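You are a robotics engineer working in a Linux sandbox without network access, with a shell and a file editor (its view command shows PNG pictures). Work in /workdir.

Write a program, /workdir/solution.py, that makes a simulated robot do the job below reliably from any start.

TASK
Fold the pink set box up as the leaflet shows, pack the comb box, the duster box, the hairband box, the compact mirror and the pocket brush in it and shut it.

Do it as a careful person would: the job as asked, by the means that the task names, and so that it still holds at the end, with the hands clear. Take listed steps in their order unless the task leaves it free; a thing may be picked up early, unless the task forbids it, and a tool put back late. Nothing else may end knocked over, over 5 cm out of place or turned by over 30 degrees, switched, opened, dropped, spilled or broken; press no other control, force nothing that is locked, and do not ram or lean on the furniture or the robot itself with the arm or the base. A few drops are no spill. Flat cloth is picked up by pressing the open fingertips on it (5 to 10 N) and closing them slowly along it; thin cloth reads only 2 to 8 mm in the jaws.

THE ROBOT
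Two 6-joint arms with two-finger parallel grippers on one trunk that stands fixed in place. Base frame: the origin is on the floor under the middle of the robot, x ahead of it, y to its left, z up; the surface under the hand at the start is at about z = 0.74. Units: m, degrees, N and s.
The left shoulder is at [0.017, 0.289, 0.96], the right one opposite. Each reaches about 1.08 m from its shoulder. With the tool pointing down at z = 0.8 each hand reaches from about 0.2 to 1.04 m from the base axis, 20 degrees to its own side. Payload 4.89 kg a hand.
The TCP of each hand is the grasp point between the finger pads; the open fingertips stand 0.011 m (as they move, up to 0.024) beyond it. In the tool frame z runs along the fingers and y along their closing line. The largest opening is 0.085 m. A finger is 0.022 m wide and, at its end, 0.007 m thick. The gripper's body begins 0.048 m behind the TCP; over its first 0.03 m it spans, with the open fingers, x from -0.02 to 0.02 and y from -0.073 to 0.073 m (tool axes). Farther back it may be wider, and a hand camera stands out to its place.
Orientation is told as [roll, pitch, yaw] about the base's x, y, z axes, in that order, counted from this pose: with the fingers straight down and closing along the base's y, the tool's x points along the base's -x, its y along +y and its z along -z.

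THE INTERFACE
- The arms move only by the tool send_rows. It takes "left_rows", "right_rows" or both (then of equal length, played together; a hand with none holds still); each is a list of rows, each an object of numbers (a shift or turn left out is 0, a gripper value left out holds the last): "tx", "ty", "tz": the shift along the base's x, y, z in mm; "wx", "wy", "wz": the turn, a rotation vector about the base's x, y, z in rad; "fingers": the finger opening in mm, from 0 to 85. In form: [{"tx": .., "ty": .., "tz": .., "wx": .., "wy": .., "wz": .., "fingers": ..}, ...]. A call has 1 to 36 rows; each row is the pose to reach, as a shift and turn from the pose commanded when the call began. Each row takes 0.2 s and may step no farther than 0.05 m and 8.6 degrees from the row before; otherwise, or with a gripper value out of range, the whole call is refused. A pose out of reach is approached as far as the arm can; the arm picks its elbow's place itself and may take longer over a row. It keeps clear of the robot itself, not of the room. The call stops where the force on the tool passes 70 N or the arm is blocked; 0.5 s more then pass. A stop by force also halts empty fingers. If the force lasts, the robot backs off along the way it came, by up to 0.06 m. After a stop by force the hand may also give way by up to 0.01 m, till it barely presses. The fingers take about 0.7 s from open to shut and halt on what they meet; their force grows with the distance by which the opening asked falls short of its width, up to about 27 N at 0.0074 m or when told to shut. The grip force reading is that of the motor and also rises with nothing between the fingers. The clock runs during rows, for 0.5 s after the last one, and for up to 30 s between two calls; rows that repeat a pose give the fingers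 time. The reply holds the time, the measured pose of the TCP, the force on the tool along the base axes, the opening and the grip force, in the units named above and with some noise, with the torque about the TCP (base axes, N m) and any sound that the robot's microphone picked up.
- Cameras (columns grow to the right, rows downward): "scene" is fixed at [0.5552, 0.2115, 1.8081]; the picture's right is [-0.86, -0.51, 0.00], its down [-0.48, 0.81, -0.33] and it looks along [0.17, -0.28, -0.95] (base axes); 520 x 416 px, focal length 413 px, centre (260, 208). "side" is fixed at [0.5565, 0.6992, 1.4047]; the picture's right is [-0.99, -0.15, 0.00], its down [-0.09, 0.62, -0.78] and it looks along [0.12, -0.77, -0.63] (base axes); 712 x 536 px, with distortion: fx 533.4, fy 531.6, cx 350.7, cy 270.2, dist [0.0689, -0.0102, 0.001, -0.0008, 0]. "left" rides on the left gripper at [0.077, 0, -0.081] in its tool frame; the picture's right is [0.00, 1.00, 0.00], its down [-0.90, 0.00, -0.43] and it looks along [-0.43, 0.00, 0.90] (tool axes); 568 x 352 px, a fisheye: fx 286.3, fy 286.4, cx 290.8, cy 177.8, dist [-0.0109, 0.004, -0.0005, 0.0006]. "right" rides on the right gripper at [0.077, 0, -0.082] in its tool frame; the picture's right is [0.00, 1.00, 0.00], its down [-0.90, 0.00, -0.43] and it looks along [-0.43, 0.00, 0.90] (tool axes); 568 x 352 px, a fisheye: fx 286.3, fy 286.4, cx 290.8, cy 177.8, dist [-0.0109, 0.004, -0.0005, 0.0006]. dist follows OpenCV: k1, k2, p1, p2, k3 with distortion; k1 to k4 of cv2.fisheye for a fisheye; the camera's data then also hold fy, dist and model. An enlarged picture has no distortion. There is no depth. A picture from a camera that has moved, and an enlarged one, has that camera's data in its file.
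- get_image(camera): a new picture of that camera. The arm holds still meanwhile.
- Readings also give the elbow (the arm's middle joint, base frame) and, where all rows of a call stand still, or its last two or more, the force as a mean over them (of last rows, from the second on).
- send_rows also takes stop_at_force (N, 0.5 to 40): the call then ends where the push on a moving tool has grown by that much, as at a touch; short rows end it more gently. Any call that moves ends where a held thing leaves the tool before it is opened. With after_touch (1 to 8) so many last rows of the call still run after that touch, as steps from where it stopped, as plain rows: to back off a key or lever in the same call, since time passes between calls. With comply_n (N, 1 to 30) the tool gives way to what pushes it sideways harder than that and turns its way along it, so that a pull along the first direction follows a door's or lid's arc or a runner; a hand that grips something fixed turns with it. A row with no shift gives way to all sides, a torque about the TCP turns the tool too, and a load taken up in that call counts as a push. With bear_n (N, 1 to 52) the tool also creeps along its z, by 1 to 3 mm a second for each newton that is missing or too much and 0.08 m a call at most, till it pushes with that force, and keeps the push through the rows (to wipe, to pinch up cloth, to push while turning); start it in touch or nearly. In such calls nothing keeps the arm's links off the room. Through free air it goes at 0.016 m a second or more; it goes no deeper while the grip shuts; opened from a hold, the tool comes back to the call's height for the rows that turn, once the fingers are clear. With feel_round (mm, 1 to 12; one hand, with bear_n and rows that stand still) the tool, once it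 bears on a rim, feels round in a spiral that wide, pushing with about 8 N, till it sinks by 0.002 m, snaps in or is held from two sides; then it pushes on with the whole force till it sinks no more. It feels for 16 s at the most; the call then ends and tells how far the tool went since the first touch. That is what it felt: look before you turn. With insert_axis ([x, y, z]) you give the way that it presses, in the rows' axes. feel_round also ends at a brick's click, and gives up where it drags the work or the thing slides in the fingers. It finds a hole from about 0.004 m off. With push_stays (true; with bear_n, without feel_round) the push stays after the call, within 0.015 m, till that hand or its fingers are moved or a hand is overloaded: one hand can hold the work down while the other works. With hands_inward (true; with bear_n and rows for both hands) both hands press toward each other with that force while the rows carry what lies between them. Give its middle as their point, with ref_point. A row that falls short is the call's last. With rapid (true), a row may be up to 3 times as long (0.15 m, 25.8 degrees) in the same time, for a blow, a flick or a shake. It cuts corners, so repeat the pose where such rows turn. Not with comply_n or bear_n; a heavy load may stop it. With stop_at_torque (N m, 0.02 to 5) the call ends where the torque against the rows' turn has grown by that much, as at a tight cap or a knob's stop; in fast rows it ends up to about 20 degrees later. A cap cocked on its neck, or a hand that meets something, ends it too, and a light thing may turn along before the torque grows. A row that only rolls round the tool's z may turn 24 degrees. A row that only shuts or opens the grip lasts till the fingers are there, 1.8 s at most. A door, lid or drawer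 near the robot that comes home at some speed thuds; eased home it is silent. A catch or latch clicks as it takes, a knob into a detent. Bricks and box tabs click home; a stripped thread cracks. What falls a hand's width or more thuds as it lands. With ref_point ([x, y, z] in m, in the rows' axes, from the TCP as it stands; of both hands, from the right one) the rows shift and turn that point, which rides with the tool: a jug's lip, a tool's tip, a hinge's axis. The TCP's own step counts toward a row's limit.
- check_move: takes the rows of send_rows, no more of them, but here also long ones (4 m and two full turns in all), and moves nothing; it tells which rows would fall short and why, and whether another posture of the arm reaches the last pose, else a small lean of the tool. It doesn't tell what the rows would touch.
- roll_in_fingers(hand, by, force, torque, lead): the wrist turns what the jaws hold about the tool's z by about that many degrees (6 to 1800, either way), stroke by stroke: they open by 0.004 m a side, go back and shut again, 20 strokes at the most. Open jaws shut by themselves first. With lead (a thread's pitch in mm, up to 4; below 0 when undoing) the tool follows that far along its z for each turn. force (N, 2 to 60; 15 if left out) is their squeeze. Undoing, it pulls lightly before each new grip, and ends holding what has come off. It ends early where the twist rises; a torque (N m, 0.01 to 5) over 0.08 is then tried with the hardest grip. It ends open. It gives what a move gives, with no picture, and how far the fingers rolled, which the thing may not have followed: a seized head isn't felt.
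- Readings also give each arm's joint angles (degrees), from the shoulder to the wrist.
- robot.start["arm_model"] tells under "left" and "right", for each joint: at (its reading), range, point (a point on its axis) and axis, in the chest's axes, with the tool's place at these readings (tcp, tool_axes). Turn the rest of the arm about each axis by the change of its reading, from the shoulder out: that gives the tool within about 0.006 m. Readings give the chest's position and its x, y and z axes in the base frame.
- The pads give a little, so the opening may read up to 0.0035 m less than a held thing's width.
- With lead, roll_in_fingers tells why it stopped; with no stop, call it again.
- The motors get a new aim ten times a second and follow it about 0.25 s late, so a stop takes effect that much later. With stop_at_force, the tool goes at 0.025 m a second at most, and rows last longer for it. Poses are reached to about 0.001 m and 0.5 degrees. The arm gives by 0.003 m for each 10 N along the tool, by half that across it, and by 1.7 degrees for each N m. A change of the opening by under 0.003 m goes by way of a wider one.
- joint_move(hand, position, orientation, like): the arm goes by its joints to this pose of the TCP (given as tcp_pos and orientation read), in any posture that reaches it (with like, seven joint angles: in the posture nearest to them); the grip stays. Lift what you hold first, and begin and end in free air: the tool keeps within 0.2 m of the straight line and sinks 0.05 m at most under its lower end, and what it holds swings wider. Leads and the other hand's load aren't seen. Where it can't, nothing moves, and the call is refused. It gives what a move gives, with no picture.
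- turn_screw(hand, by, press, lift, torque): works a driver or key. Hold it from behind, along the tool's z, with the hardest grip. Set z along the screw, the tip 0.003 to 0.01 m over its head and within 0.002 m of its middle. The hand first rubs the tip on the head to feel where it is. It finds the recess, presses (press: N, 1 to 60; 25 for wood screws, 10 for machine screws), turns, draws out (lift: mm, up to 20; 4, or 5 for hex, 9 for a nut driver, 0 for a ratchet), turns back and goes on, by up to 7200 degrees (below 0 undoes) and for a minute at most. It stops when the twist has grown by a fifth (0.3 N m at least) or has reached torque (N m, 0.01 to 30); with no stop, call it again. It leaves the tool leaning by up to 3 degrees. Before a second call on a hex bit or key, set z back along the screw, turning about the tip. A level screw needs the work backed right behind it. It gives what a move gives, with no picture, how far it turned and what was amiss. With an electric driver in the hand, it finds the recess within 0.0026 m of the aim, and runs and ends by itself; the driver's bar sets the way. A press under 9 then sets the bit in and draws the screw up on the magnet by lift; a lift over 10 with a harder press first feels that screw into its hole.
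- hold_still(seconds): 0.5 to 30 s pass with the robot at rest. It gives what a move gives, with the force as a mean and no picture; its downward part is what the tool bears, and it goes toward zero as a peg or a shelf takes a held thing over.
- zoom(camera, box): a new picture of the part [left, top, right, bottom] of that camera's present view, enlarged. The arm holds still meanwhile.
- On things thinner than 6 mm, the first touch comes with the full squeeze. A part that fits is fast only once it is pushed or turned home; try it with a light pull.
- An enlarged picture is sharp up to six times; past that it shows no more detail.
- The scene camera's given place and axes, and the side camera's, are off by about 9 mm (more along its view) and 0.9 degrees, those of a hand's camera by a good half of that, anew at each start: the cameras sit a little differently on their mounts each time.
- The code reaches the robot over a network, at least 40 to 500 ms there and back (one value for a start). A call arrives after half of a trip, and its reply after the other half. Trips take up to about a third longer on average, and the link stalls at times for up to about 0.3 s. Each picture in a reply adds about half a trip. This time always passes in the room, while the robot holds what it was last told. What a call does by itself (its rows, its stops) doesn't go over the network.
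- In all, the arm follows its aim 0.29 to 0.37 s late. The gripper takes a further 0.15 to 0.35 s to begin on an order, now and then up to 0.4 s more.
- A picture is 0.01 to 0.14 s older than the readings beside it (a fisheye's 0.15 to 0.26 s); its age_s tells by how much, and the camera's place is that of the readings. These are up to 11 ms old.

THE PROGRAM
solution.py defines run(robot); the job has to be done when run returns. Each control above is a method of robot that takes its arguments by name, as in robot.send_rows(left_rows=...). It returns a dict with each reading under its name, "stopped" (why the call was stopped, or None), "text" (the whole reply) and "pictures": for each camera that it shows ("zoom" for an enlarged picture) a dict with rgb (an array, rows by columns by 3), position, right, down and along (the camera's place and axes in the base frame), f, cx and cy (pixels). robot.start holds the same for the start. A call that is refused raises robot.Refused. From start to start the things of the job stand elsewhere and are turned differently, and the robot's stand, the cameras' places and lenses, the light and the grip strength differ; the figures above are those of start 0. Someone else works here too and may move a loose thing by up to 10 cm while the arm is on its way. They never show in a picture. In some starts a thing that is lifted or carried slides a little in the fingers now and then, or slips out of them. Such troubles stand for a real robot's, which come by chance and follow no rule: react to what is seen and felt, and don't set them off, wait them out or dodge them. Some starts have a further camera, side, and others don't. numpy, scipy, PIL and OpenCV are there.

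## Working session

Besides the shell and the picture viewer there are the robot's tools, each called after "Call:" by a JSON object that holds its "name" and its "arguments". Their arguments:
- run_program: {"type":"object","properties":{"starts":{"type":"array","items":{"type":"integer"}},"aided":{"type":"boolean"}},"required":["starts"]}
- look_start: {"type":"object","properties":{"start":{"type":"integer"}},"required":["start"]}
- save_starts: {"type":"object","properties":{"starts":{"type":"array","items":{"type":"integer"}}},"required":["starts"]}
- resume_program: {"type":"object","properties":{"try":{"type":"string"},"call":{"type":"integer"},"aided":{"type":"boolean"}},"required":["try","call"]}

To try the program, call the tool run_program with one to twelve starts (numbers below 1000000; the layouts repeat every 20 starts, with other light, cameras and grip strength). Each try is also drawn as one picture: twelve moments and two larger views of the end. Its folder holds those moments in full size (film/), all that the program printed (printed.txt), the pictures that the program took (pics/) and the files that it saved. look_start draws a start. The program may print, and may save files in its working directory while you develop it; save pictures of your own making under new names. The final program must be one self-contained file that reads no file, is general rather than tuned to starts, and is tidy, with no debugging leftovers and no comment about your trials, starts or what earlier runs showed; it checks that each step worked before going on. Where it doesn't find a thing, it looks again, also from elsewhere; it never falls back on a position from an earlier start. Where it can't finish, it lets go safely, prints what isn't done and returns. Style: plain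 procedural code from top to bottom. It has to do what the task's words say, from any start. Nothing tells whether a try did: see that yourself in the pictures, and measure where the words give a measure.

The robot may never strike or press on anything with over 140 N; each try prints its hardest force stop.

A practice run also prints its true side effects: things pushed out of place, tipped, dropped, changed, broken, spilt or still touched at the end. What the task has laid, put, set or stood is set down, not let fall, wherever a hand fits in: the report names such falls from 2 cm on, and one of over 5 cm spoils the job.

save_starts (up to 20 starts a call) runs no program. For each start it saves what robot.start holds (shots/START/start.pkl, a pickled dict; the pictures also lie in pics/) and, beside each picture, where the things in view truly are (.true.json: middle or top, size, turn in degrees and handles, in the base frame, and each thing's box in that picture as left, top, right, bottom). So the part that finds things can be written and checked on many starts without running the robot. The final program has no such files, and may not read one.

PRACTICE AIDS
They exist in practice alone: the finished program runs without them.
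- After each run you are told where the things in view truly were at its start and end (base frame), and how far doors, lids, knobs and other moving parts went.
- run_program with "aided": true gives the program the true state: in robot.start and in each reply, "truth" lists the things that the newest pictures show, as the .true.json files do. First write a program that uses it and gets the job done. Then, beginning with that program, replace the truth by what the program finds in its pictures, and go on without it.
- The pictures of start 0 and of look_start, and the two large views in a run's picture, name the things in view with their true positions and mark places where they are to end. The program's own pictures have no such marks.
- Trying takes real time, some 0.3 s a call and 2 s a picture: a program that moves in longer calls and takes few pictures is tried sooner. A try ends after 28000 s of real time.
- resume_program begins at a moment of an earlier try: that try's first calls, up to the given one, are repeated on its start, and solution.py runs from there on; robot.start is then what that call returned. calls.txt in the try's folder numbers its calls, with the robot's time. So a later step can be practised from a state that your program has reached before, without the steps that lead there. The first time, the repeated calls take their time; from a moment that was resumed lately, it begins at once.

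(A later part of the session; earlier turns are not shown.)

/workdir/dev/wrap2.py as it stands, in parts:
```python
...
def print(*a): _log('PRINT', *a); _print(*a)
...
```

Call:
{"name": "run_program", "arguments": {"starts": [601,602,604,606,607,608,610,611,614,616,618,619]}}

```text
start 601: the program ran to its end; ended at 624 s after 266 calls; force stops 0; side effects: none; picture: runs/057_start601/film.png
truly, at the start (base frame, m): pink set box middle [0.612, -0.014, 0.741], turned 177.0 degrees; comb box middle [0.514, -0.47, 0.748], turned -163.0 degrees; pink set box inside top [0.612, -0.016, 0.742], turned 177.0 degrees; duster box middle [0.833, -0.181, 0.753], turned 12.0 degrees; hairband box middle [0.549, -0.372, 0.752], turned 141.0 degrees; compact mirror middle [0.539, 0.407, 0.748], turned 50.0 degrees; pocket brush middle [0.712, 0.349, 0.752], turned -75.0 degrees; pink set box inner wall middle [0.621, 0.152, 0.741], turned to -0.0 degrees (shut 90.0, open 0.0); pink set box wall top middle [0.62, 0.125, 0.741], turned to -0.0 degrees (shut 90.0, open 0.0); pink set box front wall middle [0.618, 0.096, 0.741], turned to -0.0 degrees (shut 90.0, open 0.0); pink set box right lid wing middle [0.476, -0.228, 0.741], turned to 0.0 degrees (shut 90.0, open 0.0); pink set box lid middle [0.599, -0.232, 0.741], turned to -0.0 degrees (shut 90.0, open 0.0); pink set box right front ear middle [0.486, 0.104, 0.741], turned to -0.0 degrees (shut 90.0, open 0.0); pink set box right back ear middle [0.474, -0.117, 0.741], turned to 0.0 degrees (shut 90.0, open 0.0); pink set box back wall middle [0.605, -0.125, 0.741], turned to -0.0 degrees (shut 90.0, open 0.0); pink set box lid flap middle [0.594, -0.335, 0.741], turned to -0.0 degrees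 (shut 90.0, open 0.0)
truly, at the end (base frame, m): pink set box middle [0.554, -0.008, 0.741], turned 178.0 degrees; comb box middle [0.52, -0.065, 0.75], turned 178.0 degrees; pink set box inside top [0.554, -0.01, 0.742], turned 178.0 degrees; duster box middle [0.517, 0.041, 0.755], turned -1.0 degrees; hairband box middle [0.602, 0.032, 0.753], turned -92.0 degrees; compact mirror middle [0.603, -0.033, 0.75], turned -40.0 degrees; pocket brush middle [0.519, -0.011, 0.754], turned -2.0 degrees
truly, parts that move: pink set box inner wall turns from 90 (shut) to 0 (open) degrees: -0 at the start, -0 to 138.7 on the way, 93.9 at the end; pink set box wall top turns from 90 (shut) to 0 (open) degrees: -0 at the start, -0 to 88.3 on the way, 85.3 at the end; pink set box front wall turns from 90 (shut) to 0 (open) degrees: -0 at the start, -0 to 90.6 on the way, 89.5 at the end; pink set box right lid wing turns from 90 (shut) to 0 (open) degrees: 0 at the start, 0 to 161.8 on the way, 94.6 at the end; pink set box lid turns from 90 (shut) to 0 (open) degrees: -0 at the start, -2.1 to 94.3 on the way, 94.3 at the end; pink set box right front ear turns from 90 (shut) to 0 (open) degrees: -0 at the start, -27.7 to 158 on the way, 89.6 at the end; pink set box right back ear turns from 90 (shut) to 0 (open) degrees: 0 at the start, -27.7 to 158.1 on the way, 89.6 at the end; pink set box back wall turns from 90 (shut) to 0 (open) degrees: -0 at the start, -3.8 to 90.5 on the way, 87.8 at the end
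The box is folded, packed and shut.

start 602: the program ran to its end; ended at 667 s after 268 calls; force stops 0; side effects: none; picture: runs/057_start602/film.png
truly, at the start (base frame, m): pink set box middle [0.545, -0.058, 0.741], turned 171.0 degrees; comb box middle [0.464, -0.305, 0.75], turned 27.0 degrees; pink set box inside top [0.544, -0.059, 0.742], turned 171.0 degrees; duster box middle [0.616, -0.368, 0.755], turned 150.0 degrees; hairband box middle [0.711, -0.495, 0.751], turned 52.0 degrees; compact mirror middle [0.488, 0.253, 0.748], turned 101.0 degrees; pocket brush middle [0.747, 0.332, 0.752], turned 139.0 degrees; pink set box lid flap middle [0.494, -0.374, 0.741], turned to 0.0 degrees (shut 90.0, open 0.0); pink set box lid middle [0.511, -0.273, 0.741], turned to -0.0 degrees (shut 90.0, open 0.0); pink set box inner wall middle [0.571, 0.107, 0.741], turned to 0.0 degrees (shut 90.0, open 0.0); pink set box wall top middle [0.566, 0.08, 0.741], turned to 0.0 degrees (shut 90.0, open 0.0); pink set box front wall middle [0.562, 0.052, 0.741], turned to -0.0 degrees (shut 90.0, open 0.0); pink set box left lid wing middle [0.632, -0.296, 0.741], turned to -0.0 degrees (shut 90.0, open 0.0); pink set box right lid wing middle [0.388, -0.257, 0.741], turned to 0.0 degrees (shut 90.0, open 0.0); pink set box right front ear middle [0.432, 0.073, 0.741], turned to -0.0 degrees (shut 90.0, open 0.0); pink set box back wall middle [0.527, -0.167, 0.741], turned to -0.0 degrees (shut 90.0, open 0.0)
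truly, at the end (base frame, m): pink set box middle [0.553, -0.054, 0.741], turned 173.0 degrees; comb box middle [0.515, -0.108, 0.75], turned -5.0 degrees; pink set box inside top [0.553, -0.056, 0.742], turned 173.0 degrees; duster box middle [0.522, -0.002, 0.755], turned 169.0 degrees; hairband box middle [0.604, -0.018, 0.753], turned 83.0 degrees; compact mirror middle [0.598, -0.082, 0.75], turned 26.0 degrees; pocket brush middle [0.511, -0.054, 0.754], turned 171.0 degrees
truly, parts that move: pink set box lid flap turns from 90 (shut) to 0 (open) degrees: 0 at the start, -0.5 to 107.5 on the way, 85.6 at the end; pink set box lid turns from 90 (shut) to 0 (open) degrees: -0 at the start, -2.1 to 94.3 on the way, 94.3 at the end; pink set box inner wall turns from 90 (shut) to 0 (open) degrees: 0 at the start, 0 to 137.9 on the way, 94.6 at the end; pink set box wall top turns from 90 (shut) to 0 (open) degrees: 0 at the start, 0 to 88.2 on the way, 84.6 at the end; pink set box front wall turns from 90 (shut) to 0 (open) degrees: -0 at the start, -0 to 90.6 on the way, 89.5 at the end; pink set box left lid wing turns from 90 (shut) to 0 (open) degrees: -0 at the start, -0 to 163.5 on the way, 95.8 at the end; pink set box right lid wing turns from 90 (shut) to 0 (open) degrees: 0 at the start, 0 to 162.2 on the way, 95.2 at the end; pink set box right front ear turns from 90 (shut) to 0 (open) degrees: -0 at the start, -27.7 to 157.2 on the way, 89.6 at the end
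The box is folded, packed and shut.

start 604: the program ran to its end; ended at 630 s after 294 calls; force stops 0; side effects: none; picture: runs/057_start604/film.png
truly, at the start (base frame, m): pink set box middle [0.636, -0.21, 0.741], turned 10.0 degrees; comb box middle [0.667, -0.562, 0.748], turned -31.0 degrees; pink set box inside top [0.636, -0.209, 0.742], turned 10.0 degrees; duster box middle [0.737, -0.457, 0.753], turned -18.0 degrees; hairband box middle [0.576, -0.483, 0.751], turned 5.0 degrees; compact mirror middle [0.693, 0.347, 0.748], turned -156.0 degrees; pocket brush middle [0.637, 0.248, 0.752], turned -168.0 degrees; pink set box lid middle [0.598, 0.004, 0.741], turned to 0.0 degrees (shut 90.0, open 0.0); pink set box right lid wing middle [0.719, 0.029, 0.741], turned to 0.0 degrees (shut 90.0, open 0.0); pink set box lid flap middle [0.58, 0.106, 0.741], turned to 0.0 degrees (shut 90.0, open 0.0); pink set box back wall middle [0.617, -0.101, 0.741], turned to -0.0 degrees (shut 90.0, open 0.0); pink set box right back ear middle [0.746, -0.079, 0.741], turned to 0.0 degrees (shut 90.0, open 0.0); pink set box left lid wing middle [0.476, -0.013, 0.741], turned to 0.0 degrees (shut 90.0, open 0.0); pink set box left back ear middle [0.487, -0.125, 0.741], turned to 0.0 degrees (shut 90.0, open 0.0); pink set box left front ear middle [0.525, -0.343, 0.741], turned to -0.0 degrees (shut 90.0, open 0.0); leaflet middle [0.945, 0.021, 0.873], turned -88.0 degrees
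truly, at the end (base frame, m): pink set box middle [0.623, -0.201, 0.741], turned 9.0 degrees; comb box middle [0.583, -0.149, 0.75], turned 9.0 degrees; pink set box inside top [0.623, -0.199, 0.742], turned 9.0 degrees; duster box middle [0.591, -0.254, 0.755], turned 9.0 degrees; hairband box middle [0.674, -0.235, 0.753], turned 99.0 degrees; gift tray middle [0.63, 0.745, 0.751], turned -90.0 degrees; folded blue t-shirt middle [0.666, 0.745, 0.774], turned -89.0 degrees; folded pink t-shirt middle [0.668, 0.741, 0.754], turned -91.0 degrees
truly, parts that move: pink set box lid turns from 90 (shut) to 0 (open) degrees: 0 at the start, -2.1 to 93.6 on the way, 93.6 at the end; pink set box right lid wing turns from 90 (shut) to 0 (open) degrees: 0 at the start, 0 to 158.3 on the way, 92.2 at the end; pink set box lid flap turns from 90 (shut) to 0 (open) degrees: 0 at the start, -0.8 to 107 on the way, 85 at the end; pink set box back wall turns from 90 (shut) to 0 (open) degrees: -0 at the start, -3.7 to 90.5 on the way, 88.6 at the end; pink set box right back ear turns from 90 (shut) to 0 (open) degrees: 0 at the start, -27.7 to 158.2 on the way, 89.5 at the end; pink set box left lid wing turns from 90 (shut) to 0 (open) degrees: 0 at the start, 0 to 159 on the way, 92.9 at the end; pink set box left back ear turns from 90 (shut) to 0 (open) degrees: 0 at the start, -27.1 to 157.5 on the way, 89.6 at the end; pink set box left front ear turns from 90 (shut) to 0 (open) degrees: -0 at the start, -27.2 to 153.3 on the way, 89.6 at the end
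Trying to pack the comb box: it slipped out of the fingers
Trying to pack the hairband box: it slipped out of the fingers
The box is folded, packed and shut.

start 606: the program ran to its end; ended at 705 s after 268 calls; force stops 0; side effects: none; picture: runs/057_start606/film.png
truly, at the start (base frame, m): pink set box middle [0.652, 0.089, 0.741], turned 150.0 degrees; comb box middle [0.856, -0.504, 0.748], turned 144.0 degrees; pink set box inside top [0.651, 0.088, 0.742], turned 150.0 degrees; duster box middle [0.869, -0.382, 0.753], turned -28.0 degrees; hairband box middle [0.593, -0.32, 0.751], turned -73.0 degrees; compact mirror middle [0.612, 0.335, 0.748], turned 163.0 degrees; pocket brush middle [0.775, 0.342, 0.752], turned -178.0 degrees; pink set box right front ear middle [0.594, 0.252, 0.741], turned to -0.0 degrees (shut 90.0, open 0.0); pink set box wall top middle [0.721, 0.209, 0.741], turned to -0.0 degrees (shut 90.0, open 0.0); pink set box inner wall middle [0.735, 0.234, 0.741], turned to -0.0 degrees (shut 90.0, open 0.0); pink set box front wall middle [0.707, 0.185, 0.741], turned to -0.0 degrees (shut 90.0, open 0.0); pink set box right side middle [0.537, 0.155, 0.741], turned to 0.0 degrees (shut 90.0, open 0.0); pink set box left front ear middle [0.822, 0.119, 0.741], turned to -0.0 degrees (shut 90.0, open 0.0); pink set box right back ear middle [0.482, 0.06, 0.741], turned to 0.0 degrees (shut 90.0, open 0.0); pink set box left lid wing middle [0.647, -0.164, 0.741], turned to 0.0 degrees (shut 90.0, open 0.0); pink set box back wall middle [0.596, -0.007, 0.741], turned to -0.0 degrees (shut 90.0, open 0.0)
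truly, at the end (base frame, m): pink set box middle [0.66, 0.093, 0.741], turned 165.0 degrees; comb box middle [0.617, 0.046, 0.75], turned 166.0 degrees; pink set box inside top [0.66, 0.092, 0.742], turned 165.0 degrees; duster box middle [0.633, 0.153, 0.755], turned -17.0 degrees; hairband box middle [0.715, 0.119, 0.753], turned 74.0 degrees; compact mirror middle [0.702, 0.057, 0.75], turned 57.0 degrees; pocket brush middle [0.62, 0.1, 0.754], turned 162.0 degrees
truly, parts that move: pink set box right front ear turns from 90 (shut) to 0 (open) degrees: -0 at the start, -27.7 to 155 on the way, 89.6 at the end; pink set box wall top turns from 90 (shut) to 0 (open) degrees: -0 at the start, -0 to 88.2 on the way, 85.4 at the end; pink set box inner wall turns from 90 (shut) to 0 (open) degrees: -0 at the start, -0 to 137.5 on the way, 94.1 at the end; pink set box front wall turns from 90 (shut) to 0 (open) degrees: -0 at the start, -0 to 90.6 on the way, 89.5 at the end; pink set box right side turns from 90 (shut) to 0 (open) degrees: 0 at the start, 0 to 149.2 on the way, 90.3 at the end; pink set box left front ear turns from 90 (shut) to 0 (open) degrees: -0 at the start, -30.8 to 156.9 on the way, 89.6 at the end; pink set box right back ear turns from 90 (shut) to 0 (open) degrees: 0 at the start, -27.7 to 160 on the way, 91.6 at the end; pink set box left lid wing turns from 90 (shut) to 0 (open) degrees: 0 at the start, 0 to 160.6 on the way, 94.2 at the end
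The box is folded, packed and shut.

start 607: the program ran to its end; ended at 631 s after 282 calls; force stops 0; side effects: none; picture: runs/057_start607/film.png
truly, at the start (base frame, m): pink set box middle [0.619, -0.036, 0.741], turned -159.0 degrees; comb box middle [0.695, -0.559, 0.748], turned -33.0 degrees; pink set box inside top [0.62, -0.038, 0.742], turned -159.0 degrees; duster box middle [0.482, -0.358, 0.753], turned 95.0 degrees; hairband box middle [0.6, -0.359, 0.752], turned 107.0 degrees; compact mirror middle [0.573, 0.395, 0.748], turned -120.0 degrees; pocket brush middle [0.735, 0.258, 0.752], turned -124.0 degrees; pink set box inner wall middle [0.559, 0.119, 0.741], turned to -0.0 degrees (shut 90.0, open 0.0); pink set box wall top middle [0.569, 0.093, 0.741], turned to -0.0 degrees (shut 90.0, open 0.0); pink set box front wall middle [0.579, 0.067, 0.741], turned to -0.0 degrees (shut 90.0, open 0.0); pink set box right front ear middle [0.456, 0.02, 0.741], turned to -0.0 degrees (shut 90.0, open 0.0); pink set box left front ear middle [0.702, 0.115, 0.741], turned to -0.0 degrees (shut 90.0, open 0.0); pink set box lid flap middle [0.736, -0.335, 0.741], turned to 0.0 degrees (shut 90.0, open 0.0); pink set box right lid wing middle [0.585, -0.287, 0.741], turned to -0.0 degrees (shut 90.0, open 0.0); pink set box lid middle [0.698, -0.239, 0.741], turned to -0.0 degrees (shut 90.0, open 0.0); pink set box right side middle [0.496, -0.084, 0.741], turned to 0.0 degrees (shut 90.0, open 0.0)
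truly, at the end (base frame, m): pink set box middle [0.607, -0.024, 0.741], turned -164.0 degrees; comb box middle [0.594, -0.087, 0.75], turned 16.0 degrees; pink set box inside top [0.607, -0.025, 0.742], turned -164.0 degrees; duster box middle [0.553, 0.01, 0.755], turned 13.0 degrees; hairband box middle [0.641, 0.029, 0.753], turned -75.0 degrees; compact mirror middle [0.661, -0.033, 0.75], turned 175.0 degrees; pocket brush middle [0.57, -0.039, 0.754], turned -165.0 degrees; gift tray middle [0.63, 0.845, 0.751], turned -90.0 degrees
truly, parts that move: pink set box inner wall turns from 90 (shut) to 0 (open) degrees: -0 at the start, -0 to 136.7 on the way, 93.7 at the end; pink set box wall top turns from 90 (shut) to 0 (open) degrees: -0 at the start, -0 to 88.4 on the way, 85.5 at the end; pink set box front wall turns from 90 (shut) to 0 (open) degrees: -0 at the start, -0 to 90.6 on the way, 89.5 at the end; pink set box right front ear turns from 90 (shut) to 0 (open) degrees: -0 at the start, -24 to 155.4 on the way, 89.6 at the end; pink set box left front ear turns from 90 (shut) to 0 (open) degrees: -0 at the start, -27.7 to 156.8 on the way, 89.6 at the end; pink set box lid flap turns from 90 (shut) to 0 (open) degrees: 0 at the start, -1 to 105.2 on the way, 85.6 at the end; pink set box right lid wing turns from 90 (shut) to 0 (open) degrees: -0 at the start, -0.2 to 163.6 on the way, 95.6 at the end; pink set box lid turns from 90 (shut) to 0 (open) degrees: -0 at the start, -2.1 to 94.3 on the way, 94.3 at the end
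Trying to pack the hairband box: it slipped out of the fingers
The box is folded, packed and shut.

start 608: the program ran to its end; ended at 628 s after 250 calls; force stops 0; side effects: none; picture: runs/057_start608/film.png
truly, at the start (base frame, m): pink set box middle [0.571, -0.067, 0.741], turned 163.0 degrees; comb box middle [0.798, -0.436, 0.748], turned 48.0 degrees; pink set box inside top [0.57, -0.068, 0.742], turned 163.0 degrees; duster box middle [0.552, -0.497, 0.753], turned 75.0 degrees; hairband box middle [0.524, -0.379, 0.753], turned 59.0 degrees; compact mirror middle [0.534, 0.268, 0.748], turned 17.0 degrees; pocket brush middle [0.742, 0.269, 0.752], turned -137.0 degrees; pink set box inner wall middle [0.618, 0.093, 0.741], turned to -0.0 degrees (shut 90.0, open 0.0); pink set box wall top middle [0.61, 0.066, 0.741], turned to -0.0 degrees (shut 90.0, open 0.0); pink set box front wall middle [0.602, 0.039, 0.741], turned to -0.0 degrees (shut 90.0, open 0.0); pink set box right front ear middle [0.476, 0.077, 0.741], turned to -0.0 degrees (shut 90.0, open 0.0); pink set box lid flap middle [0.479, -0.374, 0.741], turned to -0.0 degrees (shut 90.0, open 0.0); pink set box left lid wing middle [0.625, -0.315, 0.741], turned to 0.0 degrees (shut 90.0, open 0.0); pink set box lid middle [0.508, -0.276, 0.741], turned to -0.0 degrees (shut 90.0, open 0.0); pink set box left front ear middle [0.729, 0.002, 0.741], turned to -0.0 degrees (shut 90.0, open 0.0); pink set box right side middle [0.444, -0.029, 0.741], turned to -0.0 degrees (shut 90.0, open 0.0)
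truly, at the end (base frame, m): pink set box middle [0.574, -0.067, 0.741], turned 163.0 degrees; comb box middle [0.527, -0.111, 0.75], turned -16.0 degrees; pink set box inside top [0.573, -0.068, 0.742], turned 163.0 degrees; duster box middle [0.546, -0.008, 0.755], turned -19.0 degrees; hairband box middle [0.629, -0.042, 0.753], turned 74.0 degrees; compact mirror middle [0.613, -0.103, 0.75], turned -72.0 degrees; pocket brush middle [0.537, -0.06, 0.754], turned 162.0 degrees
truly, parts that move: pink set box inner wall turns from 90 (shut) to 0 (open) degrees: -0 at the start, -0 to 137.3 on the way, 93.9 at the end; pink set box wall top turns from 90 (shut) to 0 (open) degrees: -0 at the start, -0 to 88.1 on the way, 85.5 at the end; pink set box front wall turns from 90 (shut) to 0 (open) degrees: -0 at the start, -0 to 90.7 on the way, 89.5 at the end; pink set box right front ear turns from 90 (shut) to 0 (open) degrees: -0 at the start, -27.7 to 154.8 on the way, 89.6 at the end; pink set box lid flap turns from 90 (shut) to 0 (open) degrees: -0 at the start, -0.8 to 103.8 on the way, 85.5 at the end; pink set box left lid wing turns from 90 (shut) to 0 (open) degrees: 0 at the start, 0 to 163.7 on the way, 95.8 at the end; pink set box lid turns from 90 (shut) to 0 (open) degrees: -0 at the start, -2.1 to 94.2 on the way, 94.2 at the end; pink set box left front ear turns from 90 (shut) to 0 (open) degrees: -0 at the start, -27.7 to 153.3 on the way, 89.6 at the end
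The box is folded, packed and shut.

start 610: the program ran to its end; ended at 720 s after 281 calls; force stops 0; side effects: none; picture: runs/057_start610/film.png
truly, at the start (base frame, m): pink set box middle [0.69, -0.173, 0.741], turned 14.0 degrees; comb box middle [0.869, -0.52, 0.748], turned -96.0 degrees; pink set box inside top [0.69, -0.172, 0.742], turned 14.0 degrees; duster box middle [0.778, -0.426, 0.753], turned 93.0 degrees; hairband box middle [0.605, -0.471, 0.751], turned 132.0 degrees; compact mirror middle [0.685, 0.298, 0.748], turned -19.0 degrees; pocket brush middle [0.872, 0.374, 0.752], turned -125.0 degrees; pink set box lid flap middle [0.611, 0.138, 0.741], turned to 0.0 degrees (shut 90.0, open 0.0); pink set box left lid wing middle [0.516, 0.011, 0.741], turned to 0.0 degrees (shut 90.0, open 0.0); pink set box lid middle [0.636, 0.038, 0.741], turned to 0.0 degrees (shut 90.0, open 0.0); pink set box left front ear middle [0.59, -0.313, 0.741], turned to -0.0 degrees (shut 90.0, open 0.0); pink set box right lid wing middle [0.755, 0.072, 0.741], turned to 0.0 degrees (shut 90.0, open 0.0); pink set box inner wall middle [0.731, -0.335, 0.741], turned to -0.0 degrees (shut 90.0, open 0.0); pink set box wall top middle [0.724, -0.308, 0.741], turned to -0.0 degrees (shut 90.0, open 0.0); pink set box left side middle [0.562, -0.205, 0.741], turned to 0.0 degrees (shut 90.0, open 0.0); pink set box back wall middle [0.663, -0.066, 0.741], turned to -0.0 degrees (shut 90.0, open 0.0)
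truly, at the end (base frame, m): pink set box middle [0.665, -0.15, 0.741], turned 13.0 degrees; comb box middle [0.625, -0.101, 0.75], turned 12.0 degrees; pink set box inside top [0.665, -0.149, 0.742], turned 13.0 degrees; duster box middle [0.637, -0.206, 0.755], turned -164.0 degrees; hairband box middle [0.719, -0.178, 0.753], turned -77.0 degrees; pocket brush middle [0.622, -0.156, 0.754], turned -167.0 degrees
truly, parts that move: pink set box lid flap turns from 90 (shut) to 0 (open) degrees: 0 at the start, -1.1 to 103.2 on the way, 84.8 at the end; pink set box left lid wing turns from 90 (shut) to 0 (open) degrees: 0 at the start, 0 to 162 on the way, 94.8 at the end; pink set box lid turns from 90 (shut) to 0 (open) degrees: 0 at the start, -2.1 to 94.3 on the way, 94.3 at the end; pink set box left front ear turns from 90 (shut) to 0 (open) degrees: -0 at the start, -27.7 to 156.5 on the way, 89.6 at the end; pink set box right lid wing turns from 90 (shut) to 0 (open) degrees: 0 at the start, 0 to 160.3 on the way, 93.8 at the end; pink set box inner wall turns from 90 (shut) to 0 (open) degrees: -0 at the start, -0 to 138 on the way, 95.7 at the end; pink set box wall top turns from 90 (shut) to 0 (open) degrees: -0 at the start, -0 to 88.2 on the way, 84.2 at the end; pink set box left side turns from 90 (shut) to 0 (open) degrees: 0 at the start, 0 to 149.5 on the way, 90.7 at the end
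Trying to fold the first side wall: the near wall stands at only 4 degrees
The box is folded, packed and shut.

start 611: the program ran to its end; ended at 601 s after 251 calls; force stops 0; side effects: none; picture: runs/057_start611/film.png
truly, at the start (base frame, m): pink set box middle [0.679, 0.159, 0.741], turned 162.0 degrees; comb box middle [0.719, -0.364, 0.748], turned 169.0 degrees; pink set box inside top [0.679, 0.158, 0.742], turned 162.0 degrees; duster box middle [0.506, -0.296, 0.753], turned 103.0 degrees; hairband box middle [0.805, -0.23, 0.751], turned -42.0 degrees; compact mirror middle [0.568, 0.443, 0.748], turned 58.0 degrees; pocket brush middle [0.7, 0.472, 0.752], turned -32.0 degrees; pink set box inner wall middle [0.732, 0.318, 0.741], turned to -0.0 degrees (shut 90.0, open 0.0); pink set box wall top middle [0.723, 0.291, 0.741], turned to -0.0 degrees (shut 90.0, open 0.0); pink set box front wall middle [0.714, 0.264, 0.741], turned to -0.0 degrees (shut 90.0, open 0.0); pink set box right front ear middle [0.59, 0.307, 0.741], turned to -0.0 degrees (shut 90.0, open 0.0); pink set box left front ear middle [0.84, 0.223, 0.741], turned to -0.0 degrees (shut 90.0, open 0.0); pink set box right side middle [0.554, 0.201, 0.741], turned to 0.0 degrees (shut 90.0, open 0.0); pink set box lid flap middle [0.578, -0.145, 0.741], turned to 0.0 degrees (shut 90.0, open 0.0); pink set box left side middle [0.805, 0.117, 0.741], turned to 0.0 degrees (shut 90.0, open 0.0); pink set box lid middle [0.61, -0.047, 0.741], turned to 0.0 degrees (shut 90.0, open 0.0)
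truly, at the end (base frame, m): pink set box middle [0.669, 0.146, 0.741], turned 166.0 degrees; comb box middle [0.627, 0.099, 0.75], turned 165.0 degrees; pink set box inside top [0.669, 0.145, 0.742], turned 166.0 degrees; duster box middle [0.641, 0.203, 0.755], turned -11.0 degrees; hairband box middle [0.722, 0.176, 0.753], turned 76.0 degrees; compact mirror middle [0.708, 0.113, 0.75], turned -49.0 degrees; pocket brush middle [0.633, 0.152, 0.754], turned -12.0 degrees
truly, parts that move: pink set box inner wall turns from 90 (shut) to 0 (open) degrees: -0 at the start, -0 to 134.3 on the way, 93.7 at the end; pink set box wall top turns from 90 (shut) to 0 (open) degrees: -0 at the start, -0 to 88.1 on the way, 85.5 at the end; pink set box front wall turns from 90 (shut) to 0 (open) degrees: -0 at the start, -0 to 90.6 on the way, 89.5 at the end; pink set box right front ear turns from 90 (shut) to 0 (open) degrees: -0 at the start, -24.2 to 157.5 on the way, 89.6 at the end; pink set box left front ear turns from 90 (shut) to 0 (open) degrees: -0 at the start, -34.2 to 152.8 on the way, 89.6 at the end; pink set box right side turns from 90 (shut) to 0 (open) degrees: 0 at the start, 0 to 147.8 on the way, 90.4 at the end; pink set box lid flap turns from 90 (shut) to 0 (open) degrees: 0 at the start, -0.7 to 107.4 on the way, 85.6 at the end; pink set box left side turns from 90 (shut) to 0 (open) degrees: 0 at the start, 0 to 151.5 on the way, 89.5 at the end
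The box is folded, packed and shut.

start 614: the program ran to its end; ended at 578 s after 259 calls; force stops 0; side effects: none; picture: runs/057_start614/film.png
truly, at the start (base frame, m): pink set box middle [0.641, -0.034, 0.741], turned 171.0 degrees; comb box middle [0.564, -0.443, 0.748], turned 78.0 degrees; pink set box inside top [0.641, -0.035, 0.742], turned 171.0 degrees; duster box middle [0.946, -0.357, 0.753], turned 47.0 degrees; hairband box middle [0.911, -0.478, 0.751], turned -51.0 degrees; compact mirror middle [0.588, 0.223, 0.748], turned 15.0 degrees; pocket brush middle [0.728, 0.32, 0.752], turned 104.0 degrees; pink set box inner wall middle [0.667, 0.131, 0.741], turned to -0.0 degrees (shut 90.0, open 0.0); pink set box wall top middle [0.663, 0.104, 0.741], turned to -0.0 degrees (shut 90.0, open 0.0); pink set box front wall middle [0.658, 0.076, 0.741], turned to -0.0 degrees (shut 90.0, open 0.0); pink set box right front ear middle [0.528, 0.097, 0.741], turned to -0.0 degrees (shut 90.0, open 0.0); pink set box left front ear middle [0.789, 0.056, 0.741], turned to -0.0 degrees (shut 90.0, open 0.0); pink set box right lid wing middle [0.485, -0.233, 0.741], turned to 0.0 degrees (shut 90.0, open 0.0); pink set box lid flap middle [0.591, -0.35, 0.741], turned to 0.0 degrees (shut 90.0, open 0.0); pink set box lid middle [0.607, -0.249, 0.741], turned to 0.0 degrees (shut 90.0, open 0.0); pink set box right back ear middle [0.494, -0.122, 0.741], turned to 0.0 degrees (shut 90.0, open 0.0)
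truly, at the end (base frame, m): pink set box middle [0.648, -0.027, 0.741], turned 173.0 degrees; comb box middle [0.609, -0.078, 0.75], turned -7.0 degrees; pink set box inside top [0.648, -0.028, 0.742], turned 173.0 degrees; duster box middle [0.611, 0.026, 0.755], turned -8.0 degrees; hairband box middle [0.699, 0.011, 0.753], turned 83.0 degrees; compact mirror middle [0.691, -0.054, 0.75], turned -61.0 degrees; pocket brush middle [0.611, -0.025, 0.754], turned 175.0 degrees
truly, parts that move: pink set box inner wall turns from 90 (shut) to 0 (open) degrees: -0 at the start, -0.1 to 137.6 on the way, 94.5 at the end; pink set box wall top turns from 90 (shut) to 0 (open) degrees: -0 at the start, -0.1 to 88.1 on the way, 84.9 at the end; pink set box front wall turns from 90 (shut) to 0 (open) degrees: -0 at the start, -0 to 90.6 on the way, 89.5 at the end; pink set box right front ear turns from 90 (shut) to 0 (open) degrees: -0 at the start, -27.7 to 157.5 on the way, 89.6 at the end; pink set box left front ear turns from 90 (shut) to 0 (open) degrees: -0 at the start, -32.6 to 154.1 on the way, 89.6 at the end; pink set box right lid wing turns from 90 (shut) to 0 (open) degrees: 0 at the start, 0 to 165.5 on the way, 96.5 at the end; pink set box lid flap turns from 90 (shut) to 0 (open) degrees: 0 at the start, -1 to 106.6 on the way, 85.4 at the end; pink set box lid turns from 90 (shut) to 0 (open) degrees: 0 at the start, -2.1 to 94.3 on the way, 94.3 at the end
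Trying to pack the pocket brush: it slipped out of the fingers
The box is folded, packed and shut.

start 616: the program ran to its end; ended at 623 s after 268 calls; force stops 0; side effects: none; picture: runs/057_start616/film.png
truly, at the start (base frame, m): pink set box middle [0.634, -0.065, 0.741], turned -175.0 degrees; comb box middle [0.731, -0.533, 0.748], turned 85.0 degrees; pink set box inside top [0.634, -0.066, 0.742], turned -175.0 degrees; duster box middle [0.648, -0.425, 0.754], turned 139.0 degrees; hairband box middle [0.574, -0.57, 0.751], turned 66.0 degrees; compact mirror middle [0.495, 0.179, 0.748], turned 168.0 degrees; pocket brush middle [0.697, 0.249, 0.752], turned -88.0 degrees; pink set box right lid wing middle [0.53, -0.295, 0.741], turned to 0.0 degrees (shut 90.0, open 0.0); pink set box lid middle [0.652, -0.282, 0.741], turned to -0.0 degrees (shut 90.0, open 0.0); pink set box right front ear middle [0.494, 0.036, 0.741], turned to -0.0 degrees (shut 90.0, open 0.0); pink set box front wall middle [0.625, 0.046, 0.741], turned to -0.0 degrees (shut 90.0, open 0.0); pink set box lid flap middle [0.66, -0.384, 0.741], turned to -0.0 degrees (shut 90.0, open 0.0); pink set box wall top middle [0.623, 0.074, 0.741], turned to -0.0 degrees (shut 90.0, open 0.0); pink set box right back ear middle [0.512, -0.185, 0.741], turned to 0.0 degrees (shut 90.0, open 0.0); pink set box inner wall middle [0.621, 0.102, 0.741], turned to -0.0 degrees (shut 90.0, open 0.0); pink set box right side middle [0.503, -0.075, 0.741], turned to 0.0 degrees (shut 90.0, open 0.0)
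truly, at the end (base frame, m): pink set box middle [0.605, -0.056, 0.741], turned -175.0 degrees; comb box middle [0.581, -0.116, 0.75], turned -177.0 degrees; pink set box inside top [0.605, -0.057, 0.742], turned -175.0 degrees; duster box middle [0.555, -0.013, 0.755], turned -174.0 degrees; hairband box middle [0.648, -0.011, 0.753], turned 95.0 degrees; compact mirror middle [0.655, -0.074, 0.75], turned 112.0 degrees; pocket brush middle [0.57, -0.064, 0.754], turned 6.0 degrees; gift tray middle [0.63, 0.795, 0.751], turned -90.0 degrees; folded pink t-shirt middle [0.668, 0.791, 0.754], turned -91.0 degrees
truly, parts that move: pink set box right lid wing turns from 90 (shut) to 0 (open) degrees: 0 at the start, 0 to 160.7 on the way, 94 at the end; pink set box lid turns from 90 (shut) to 0 (open) degrees: -0 at the start, -2 to 94.2 on the way, 94.2 at the end; pink set box right front ear turns from 90 (shut) to 0 (open) degrees: -0 at the start, -26.2 to 158.6 on the way, 89.6 at the end; pink set box front wall turns from 90 (shut) to 0 (open) degrees: -0 at the start, -0 to 90.6 on the way, 89.5 at the end; pink set box lid flap turns from 90 (shut) to 0 (open) degrees: -0 at the start, -1.4 to 105.1 on the way, 85.7 at the end; pink set box wall top turns from 90 (shut) to 0 (open) degrees: -0 at the start, -0 to 88.3 on the way, 85.5 at the end; pink set box right back ear turns from 90 (shut) to 0 (open) degrees: 0 at the start, -26.1 to 158.7 on the way, 90 at the end; pink set box inner wall turns from 90 (shut) to 0 (open) degrees: -0 at the start, -0 to 138.5 on the way, 93.7 at the end
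The box is folded, packed and shut.

start 618: the program ran to its end; ended at 649 s after 264 calls; force stops 0; side effects: none; picture: runs/057_start618/film.png
truly, at the start (base frame, m): pink set box middle [0.688, -0.038, 0.741], turned 151.0 degrees; comb box middle [0.838, -0.48, 0.748], turned -79.0 degrees; pink set box inside top [0.688, -0.039, 0.742], turned 151.0 degrees; duster box middle [0.816, -0.305, 0.753], turned -139.0 degrees; hairband box middle [0.671, -0.452, 0.751], turned 178.0 degrees; compact mirror middle [0.56, 0.369, 0.748], turned -96.0 degrees; pocket brush middle [0.706, 0.383, 0.752], turned -67.0 degrees; pink set box left lid wing middle [0.688, -0.291, 0.741], turned to 0.0 degrees (shut 90.0, open 0.0); pink set box right front ear middle [0.627, 0.124, 0.741], turned to -0.0 degrees (shut 90.0, open 0.0); pink set box lid middle [0.582, -0.228, 0.741], turned to 0.0 degrees (shut 90.0, open 0.0); pink set box lid flap middle [0.532, -0.318, 0.741], turned to 0.0 degrees (shut 90.0, open 0.0); pink set box left back ear middle [0.75, -0.198, 0.741], turned to 0.0 degrees (shut 90.0, open 0.0); pink set box right side middle [0.573, 0.026, 0.741], turned to 0.0 degrees (shut 90.0, open 0.0); pink set box back wall middle [0.634, -0.135, 0.741], turned to -0.0 degrees (shut 90.0, open 0.0); pink set box wall top middle [0.756, 0.084, 0.741], turned to -0.0 degrees (shut 90.0, open 0.0); pink set box front wall middle [0.742, 0.059, 0.741], turned to -0.0 degrees (shut 90.0, open 0.0)
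truly, at the end (base frame, m): pink set box middle [0.673, -0.02, 0.741], turned 177.0 degrees; comb box middle [0.639, -0.077, 0.75], turned -5.0 degrees; pink set box inside top [0.673, -0.022, 0.742], turned 177.0 degrees; duster box middle [0.632, 0.031, 0.755], turned -180.0 degrees; hairband box middle [0.721, 0.016, 0.753], turned -93.0 degrees; compact mirror middle [0.72, -0.049, 0.75], turned 177.0 degrees; pocket brush middle [0.64, -0.023, 0.754], turned -3.0 degrees
truly, parts that move: pink set box left lid wing turns from 90 (shut) to 0 (open) degrees: 0 at the start, 0 to 163.5 on the way, 95.7 at the end; pink set box right front ear turns from 90 (shut) to 0 (open) degrees: -0 at the start, -27.7 to 155.8 on the way, 89.6 at the end; pink set box lid turns from 90 (shut) to 0 (open) degrees: 0 at the start, -2.1 to 94.3 on the way, 94.3 at the end; pink set box lid flap turns from 90 (shut) to 0 (open) degrees: 0 at the start, -0.9 to 102.9 on the way, 85.6 at the end; pink set box left back ear turns from 90 (shut) to 0 (open) degrees: 0 at the start, -27.7 to 159.1 on the way, 90.1 at the end; pink set box right side turns from 90 (shut) to 0 (open) degrees: 0 at the start, 0 to 149.9 on the way, 89.9 at the end; pink set box back wall turns from 90 (shut) to 0 (open) degrees: -0 at the start, -3.7 to 90.5 on the way, 87.9 at the end; pink set box wall top turns from 90 (shut) to 0 (open) degrees: -0 at the start, -0 to 88.1 on the way, 85.6 at the end
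The box is folded, packed and shut.

start 619: the program ran to its end; ended at 617 s after 267 calls; force stops 0; side effects: none; picture: runs/057_start619/film.png
truly, at the start (base frame, m): pink set box middle [0.637, -0.007, 0.741], turned 161.0 degrees; comb box middle [0.483, -0.323, 0.75], turned 76.0 degrees; pink set box inside top [0.637, -0.008, 0.742], turned 161.0 degrees; duster box middle [0.861, -0.296, 0.753], turned -124.0 degrees; hairband box middle [0.686, -0.383, 0.751], turned 170.0 degrees; compact mirror middle [0.614, 0.354, 0.748], turned -129.0 degrees; pocket brush middle [0.834, 0.357, 0.752], turned 129.0 degrees; pink set box lid middle [0.567, -0.213, 0.741], turned to -0.0 degrees (shut 90.0, open 0.0); pink set box inner wall middle [0.691, 0.151, 0.741], turned to -0.0 degrees (shut 90.0, open 0.0); pink set box wall top middle [0.682, 0.125, 0.741], turned to -0.0 degrees (shut 90.0, open 0.0); pink set box lid flap middle [0.534, -0.311, 0.741], turned to -0.0 degrees (shut 90.0, open 0.0); pink set box left lid wing middle [0.682, -0.256, 0.741], turned to 0.0 degrees (shut 90.0, open 0.0); pink set box front wall middle [0.673, 0.098, 0.741], turned to -0.0 degrees (shut 90.0, open 0.0); pink set box back wall middle [0.602, -0.112, 0.741], turned to -0.0 degrees (shut 90.0, open 0.0); pink set box right lid wing middle [0.449, -0.177, 0.741], turned to 0.0 degrees (shut 90.0, open 0.0); pink set box right front ear middle [0.549, 0.141, 0.741], turned to -0.0 degrees (shut 90.0, open 0.0)
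truly, at the end (base frame, m): pink set box middle [0.6, -0.011, 0.741], turned 165.0 degrees; comb box middle [0.557, -0.057, 0.75], turned -16.0 degrees; pink set box inside top [0.6, -0.012, 0.742], turned 165.0 degrees; duster box middle [0.573, 0.047, 0.755], turned 161.0 degrees; hairband box middle [0.656, 0.018, 0.753], turned -106.0 degrees; compact mirror middle [0.641, -0.047, 0.75], turned 131.0 degrees; pocket brush middle [0.559, -0.003, 0.754], turned 163.0 degrees
truly, parts that move: pink set box lid turns from 90 (shut) to 0 (open) degrees: -0 at the start, -2.1 to 94.1 on the way, 94.1 at the end; pink set box inner wall turns from 90 (shut) to 0 (open) degrees: -0 at the start, -0 to 137.9 on the way, 93.8 at the end; pink set box wall top turns from 90 (shut) to 0 (open) degrees: -0 at the start, -0 to 88.2 on the way, 85.5 at the end; pink set box lid flap turns from 90 (shut) to 0 (open) degrees: -0 at the start, -0.6 to 106.7 on the way, 85.7 at the end; pink set box left lid wing turns from 90 (shut) to 0 (open) degrees: 0 at the start, 0 to 159.8 on the way, 93.3 at the end; pink set box front wall turns from 90 (shut) to 0 (open) degrees: -0 at the start, -0 to 90.6 on the way, 89.5 at the end; pink set box back wall turns from 90 (shut) to 0 (open) degrees: -0 at the start, -3.7 to 90.5 on the way, 88 at the end; pink set box right lid wing turns from 90 (shut) to 0 (open) degrees: 0 at the start, 0 to 160.4 on the way, 93.7 at the end
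The box is folded, packed and shut.
```

```bash
cd /workdir; for d in runs/057*; do echo "== $d"; cut -c1-160 $d/printed.txt; done
```

```text
== runs/057_start601
The box is folded, packed and shut.
== runs/057_start602
The box is folded, packed and shut.
== runs/057_start604
Trying to pack the comb box: it slipped out of the fingers
Trying to pack the hairband box: it slipped out of the fingers
The box is folded, packed and shut.
== runs/057_start606
The box is folded, packed and shut.
== runs/057_start607
Trying to pack the hairband box: it slipped out of the fingers
The box is folded, packed and shut.
== runs/057_start608
The box is folded, packed and shut.
== runs/057_start610
Trying to fold the first side wall: the near wall stands at only 4 degrees
The box is folded, packed and shut.
== runs/057_start611
The box is folded, packed and shut.
== runs/057_start614
Trying to pack the pocket brush: it slipped out of the fingers
The box is folded, packed and shut.
== runs/057_start616
The box is folded, packed and shut.
== runs/057_start618
The box is folded, packed and shut.
== runs/057_start619
The box is folded, packed and shut.
```

```bash
cd /workdir && cmp solution.py bak/solution_v2c.py && echo same && wc -l solution.py && ls runs | grep ^057 && ls runs/057_start604 runs/057_start604/film && ls runs/057_start604/pics | tail -30
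```

```text
same
1478 solution.py
057_start601
057_start602
057_start604
057_start606
057_start607
057_start608
057_start610
057_start611
057_start614
057_start616
057_start618
057_start619
runs/057_start604:
calls.txt
film
film.png
pics
printed.txt
solution.py

runs/057_start604/film:
00_0s.png
01_24s.png
02_54s.png
03_86s.png
04_115s.png
05_150s.png
06_204s.png
07_256s.png
08_319s.png
09_404s.png
10_528s.png
11_630s.png
259_right.json
259_right.png
265_right.json
265_right.png
270_right.json
270_right.png
273_left.json
273_left.png
275_left.json
275_left.png
281_left.json
281_left.png
286_left.json
286_left.png
288_left.json
288_left.png
290_left.json
290_left.png
296_left.json
296_left.png
302_left.json
302_left.png
304_right.json
304_right.png
317_left.json
317_left.png
334_right.json
334_right.png
338_left.json
338_left.png
```

```bash
cd /workdir && cat dev/t30.py | head -60; cat runs/057_start604/printed.txt | tail -30; echo ----; cat runs/057_start610/printed.txt | tail -30
```

```text
exec(open('/workdir/dev/off.py').read())
import json
def lp(run,name,cam=None):
    d=json.load(open(f'/workdir/runs/{run}/pics/{name}.json')) ; d['rgb']=np.array(Image.open(f'/workdir/runs/{run}/pics/{name}.png').convert('RGB')); d['camera']=cam or name.split('_')[1]; return d
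def tiles(run,n):
    t=[lp(run,f'{n+i:03d}_zoom','scene') for i in range(4)]
    return dict(t[0],rgb=np.vstack([np.hstack([t[0]['rgb'],t[1]['rgb']]),np.hstack([t[2]['rgb'],t[3]['rgb']])]))
Trying to pack the comb box: it slipped out of the fingers
Trying to pack the hairband box: it slipped out of the fingers
The box is folded, packed and shut.
----
Trying to fold the first side wall: the near wall stands at only 4 degrees
The box is folded, packed and shut.
```

```bash
cd /workdir && python3 -c "
from PIL import Image
import glob
def sheet(paths,cols,w,out):
    ims=[Image.open(p).convert('RGB') for p in paths]
    ims=[i.resize((w,int(i.height*w/i.width))) for i in ims]
    h=max(i.height for i in ims)
    rows=(len(ims)+cols-1)//cols
    s=Image.new('RGB',(cols*w,rows*h))
    for k,i in enumerate(ims): s.paste(i,((k%cols)*w,(k//cols)*h))
    s.save(out)
ends=[sorted(glob.glob(d+'/film/11_*'))[0] for d in sorted(glob.glob('runs/057_*'))]
sheet(ends,4,480,'dev/ends057.png')
a=sorted(glob.glob('runs/057_start604/pics/*.png'))[-8:]
b=sorted(glob.glob('runs/057_start610/pics/*.png'))[-8:]
print(a,b)
sheet(a+b,4,480,'dev/last057.png')
"
```

```text
['runs/057_start604/pics/288_left.png', 'runs/057_start604/pics/290_left.png', 'runs/057_start604/pics/296_left.png', 'runs/057_start604/pics/302_left.png', 'runs/057_start604/pics/304_right.png', 'runs/057_start604/pics/317_left.png', 'runs/057_start604/pics/334_right.png', 'runs/057_start604/pics/338_left.png'] ['runs/057_start610/pics/277_left.png', 'runs/057_start610/pics/279_left.png', 'runs/057_start610/pics/284_left.png', 'runs/057_start610/pics/289_left.png', 'runs/057_start610/pics/291_right.png', 'runs/057_start610/pics/304_left.png', 'runs/057_start610/pics/322_right.png', 'runs/057_start610/pics/325_left.png']
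```

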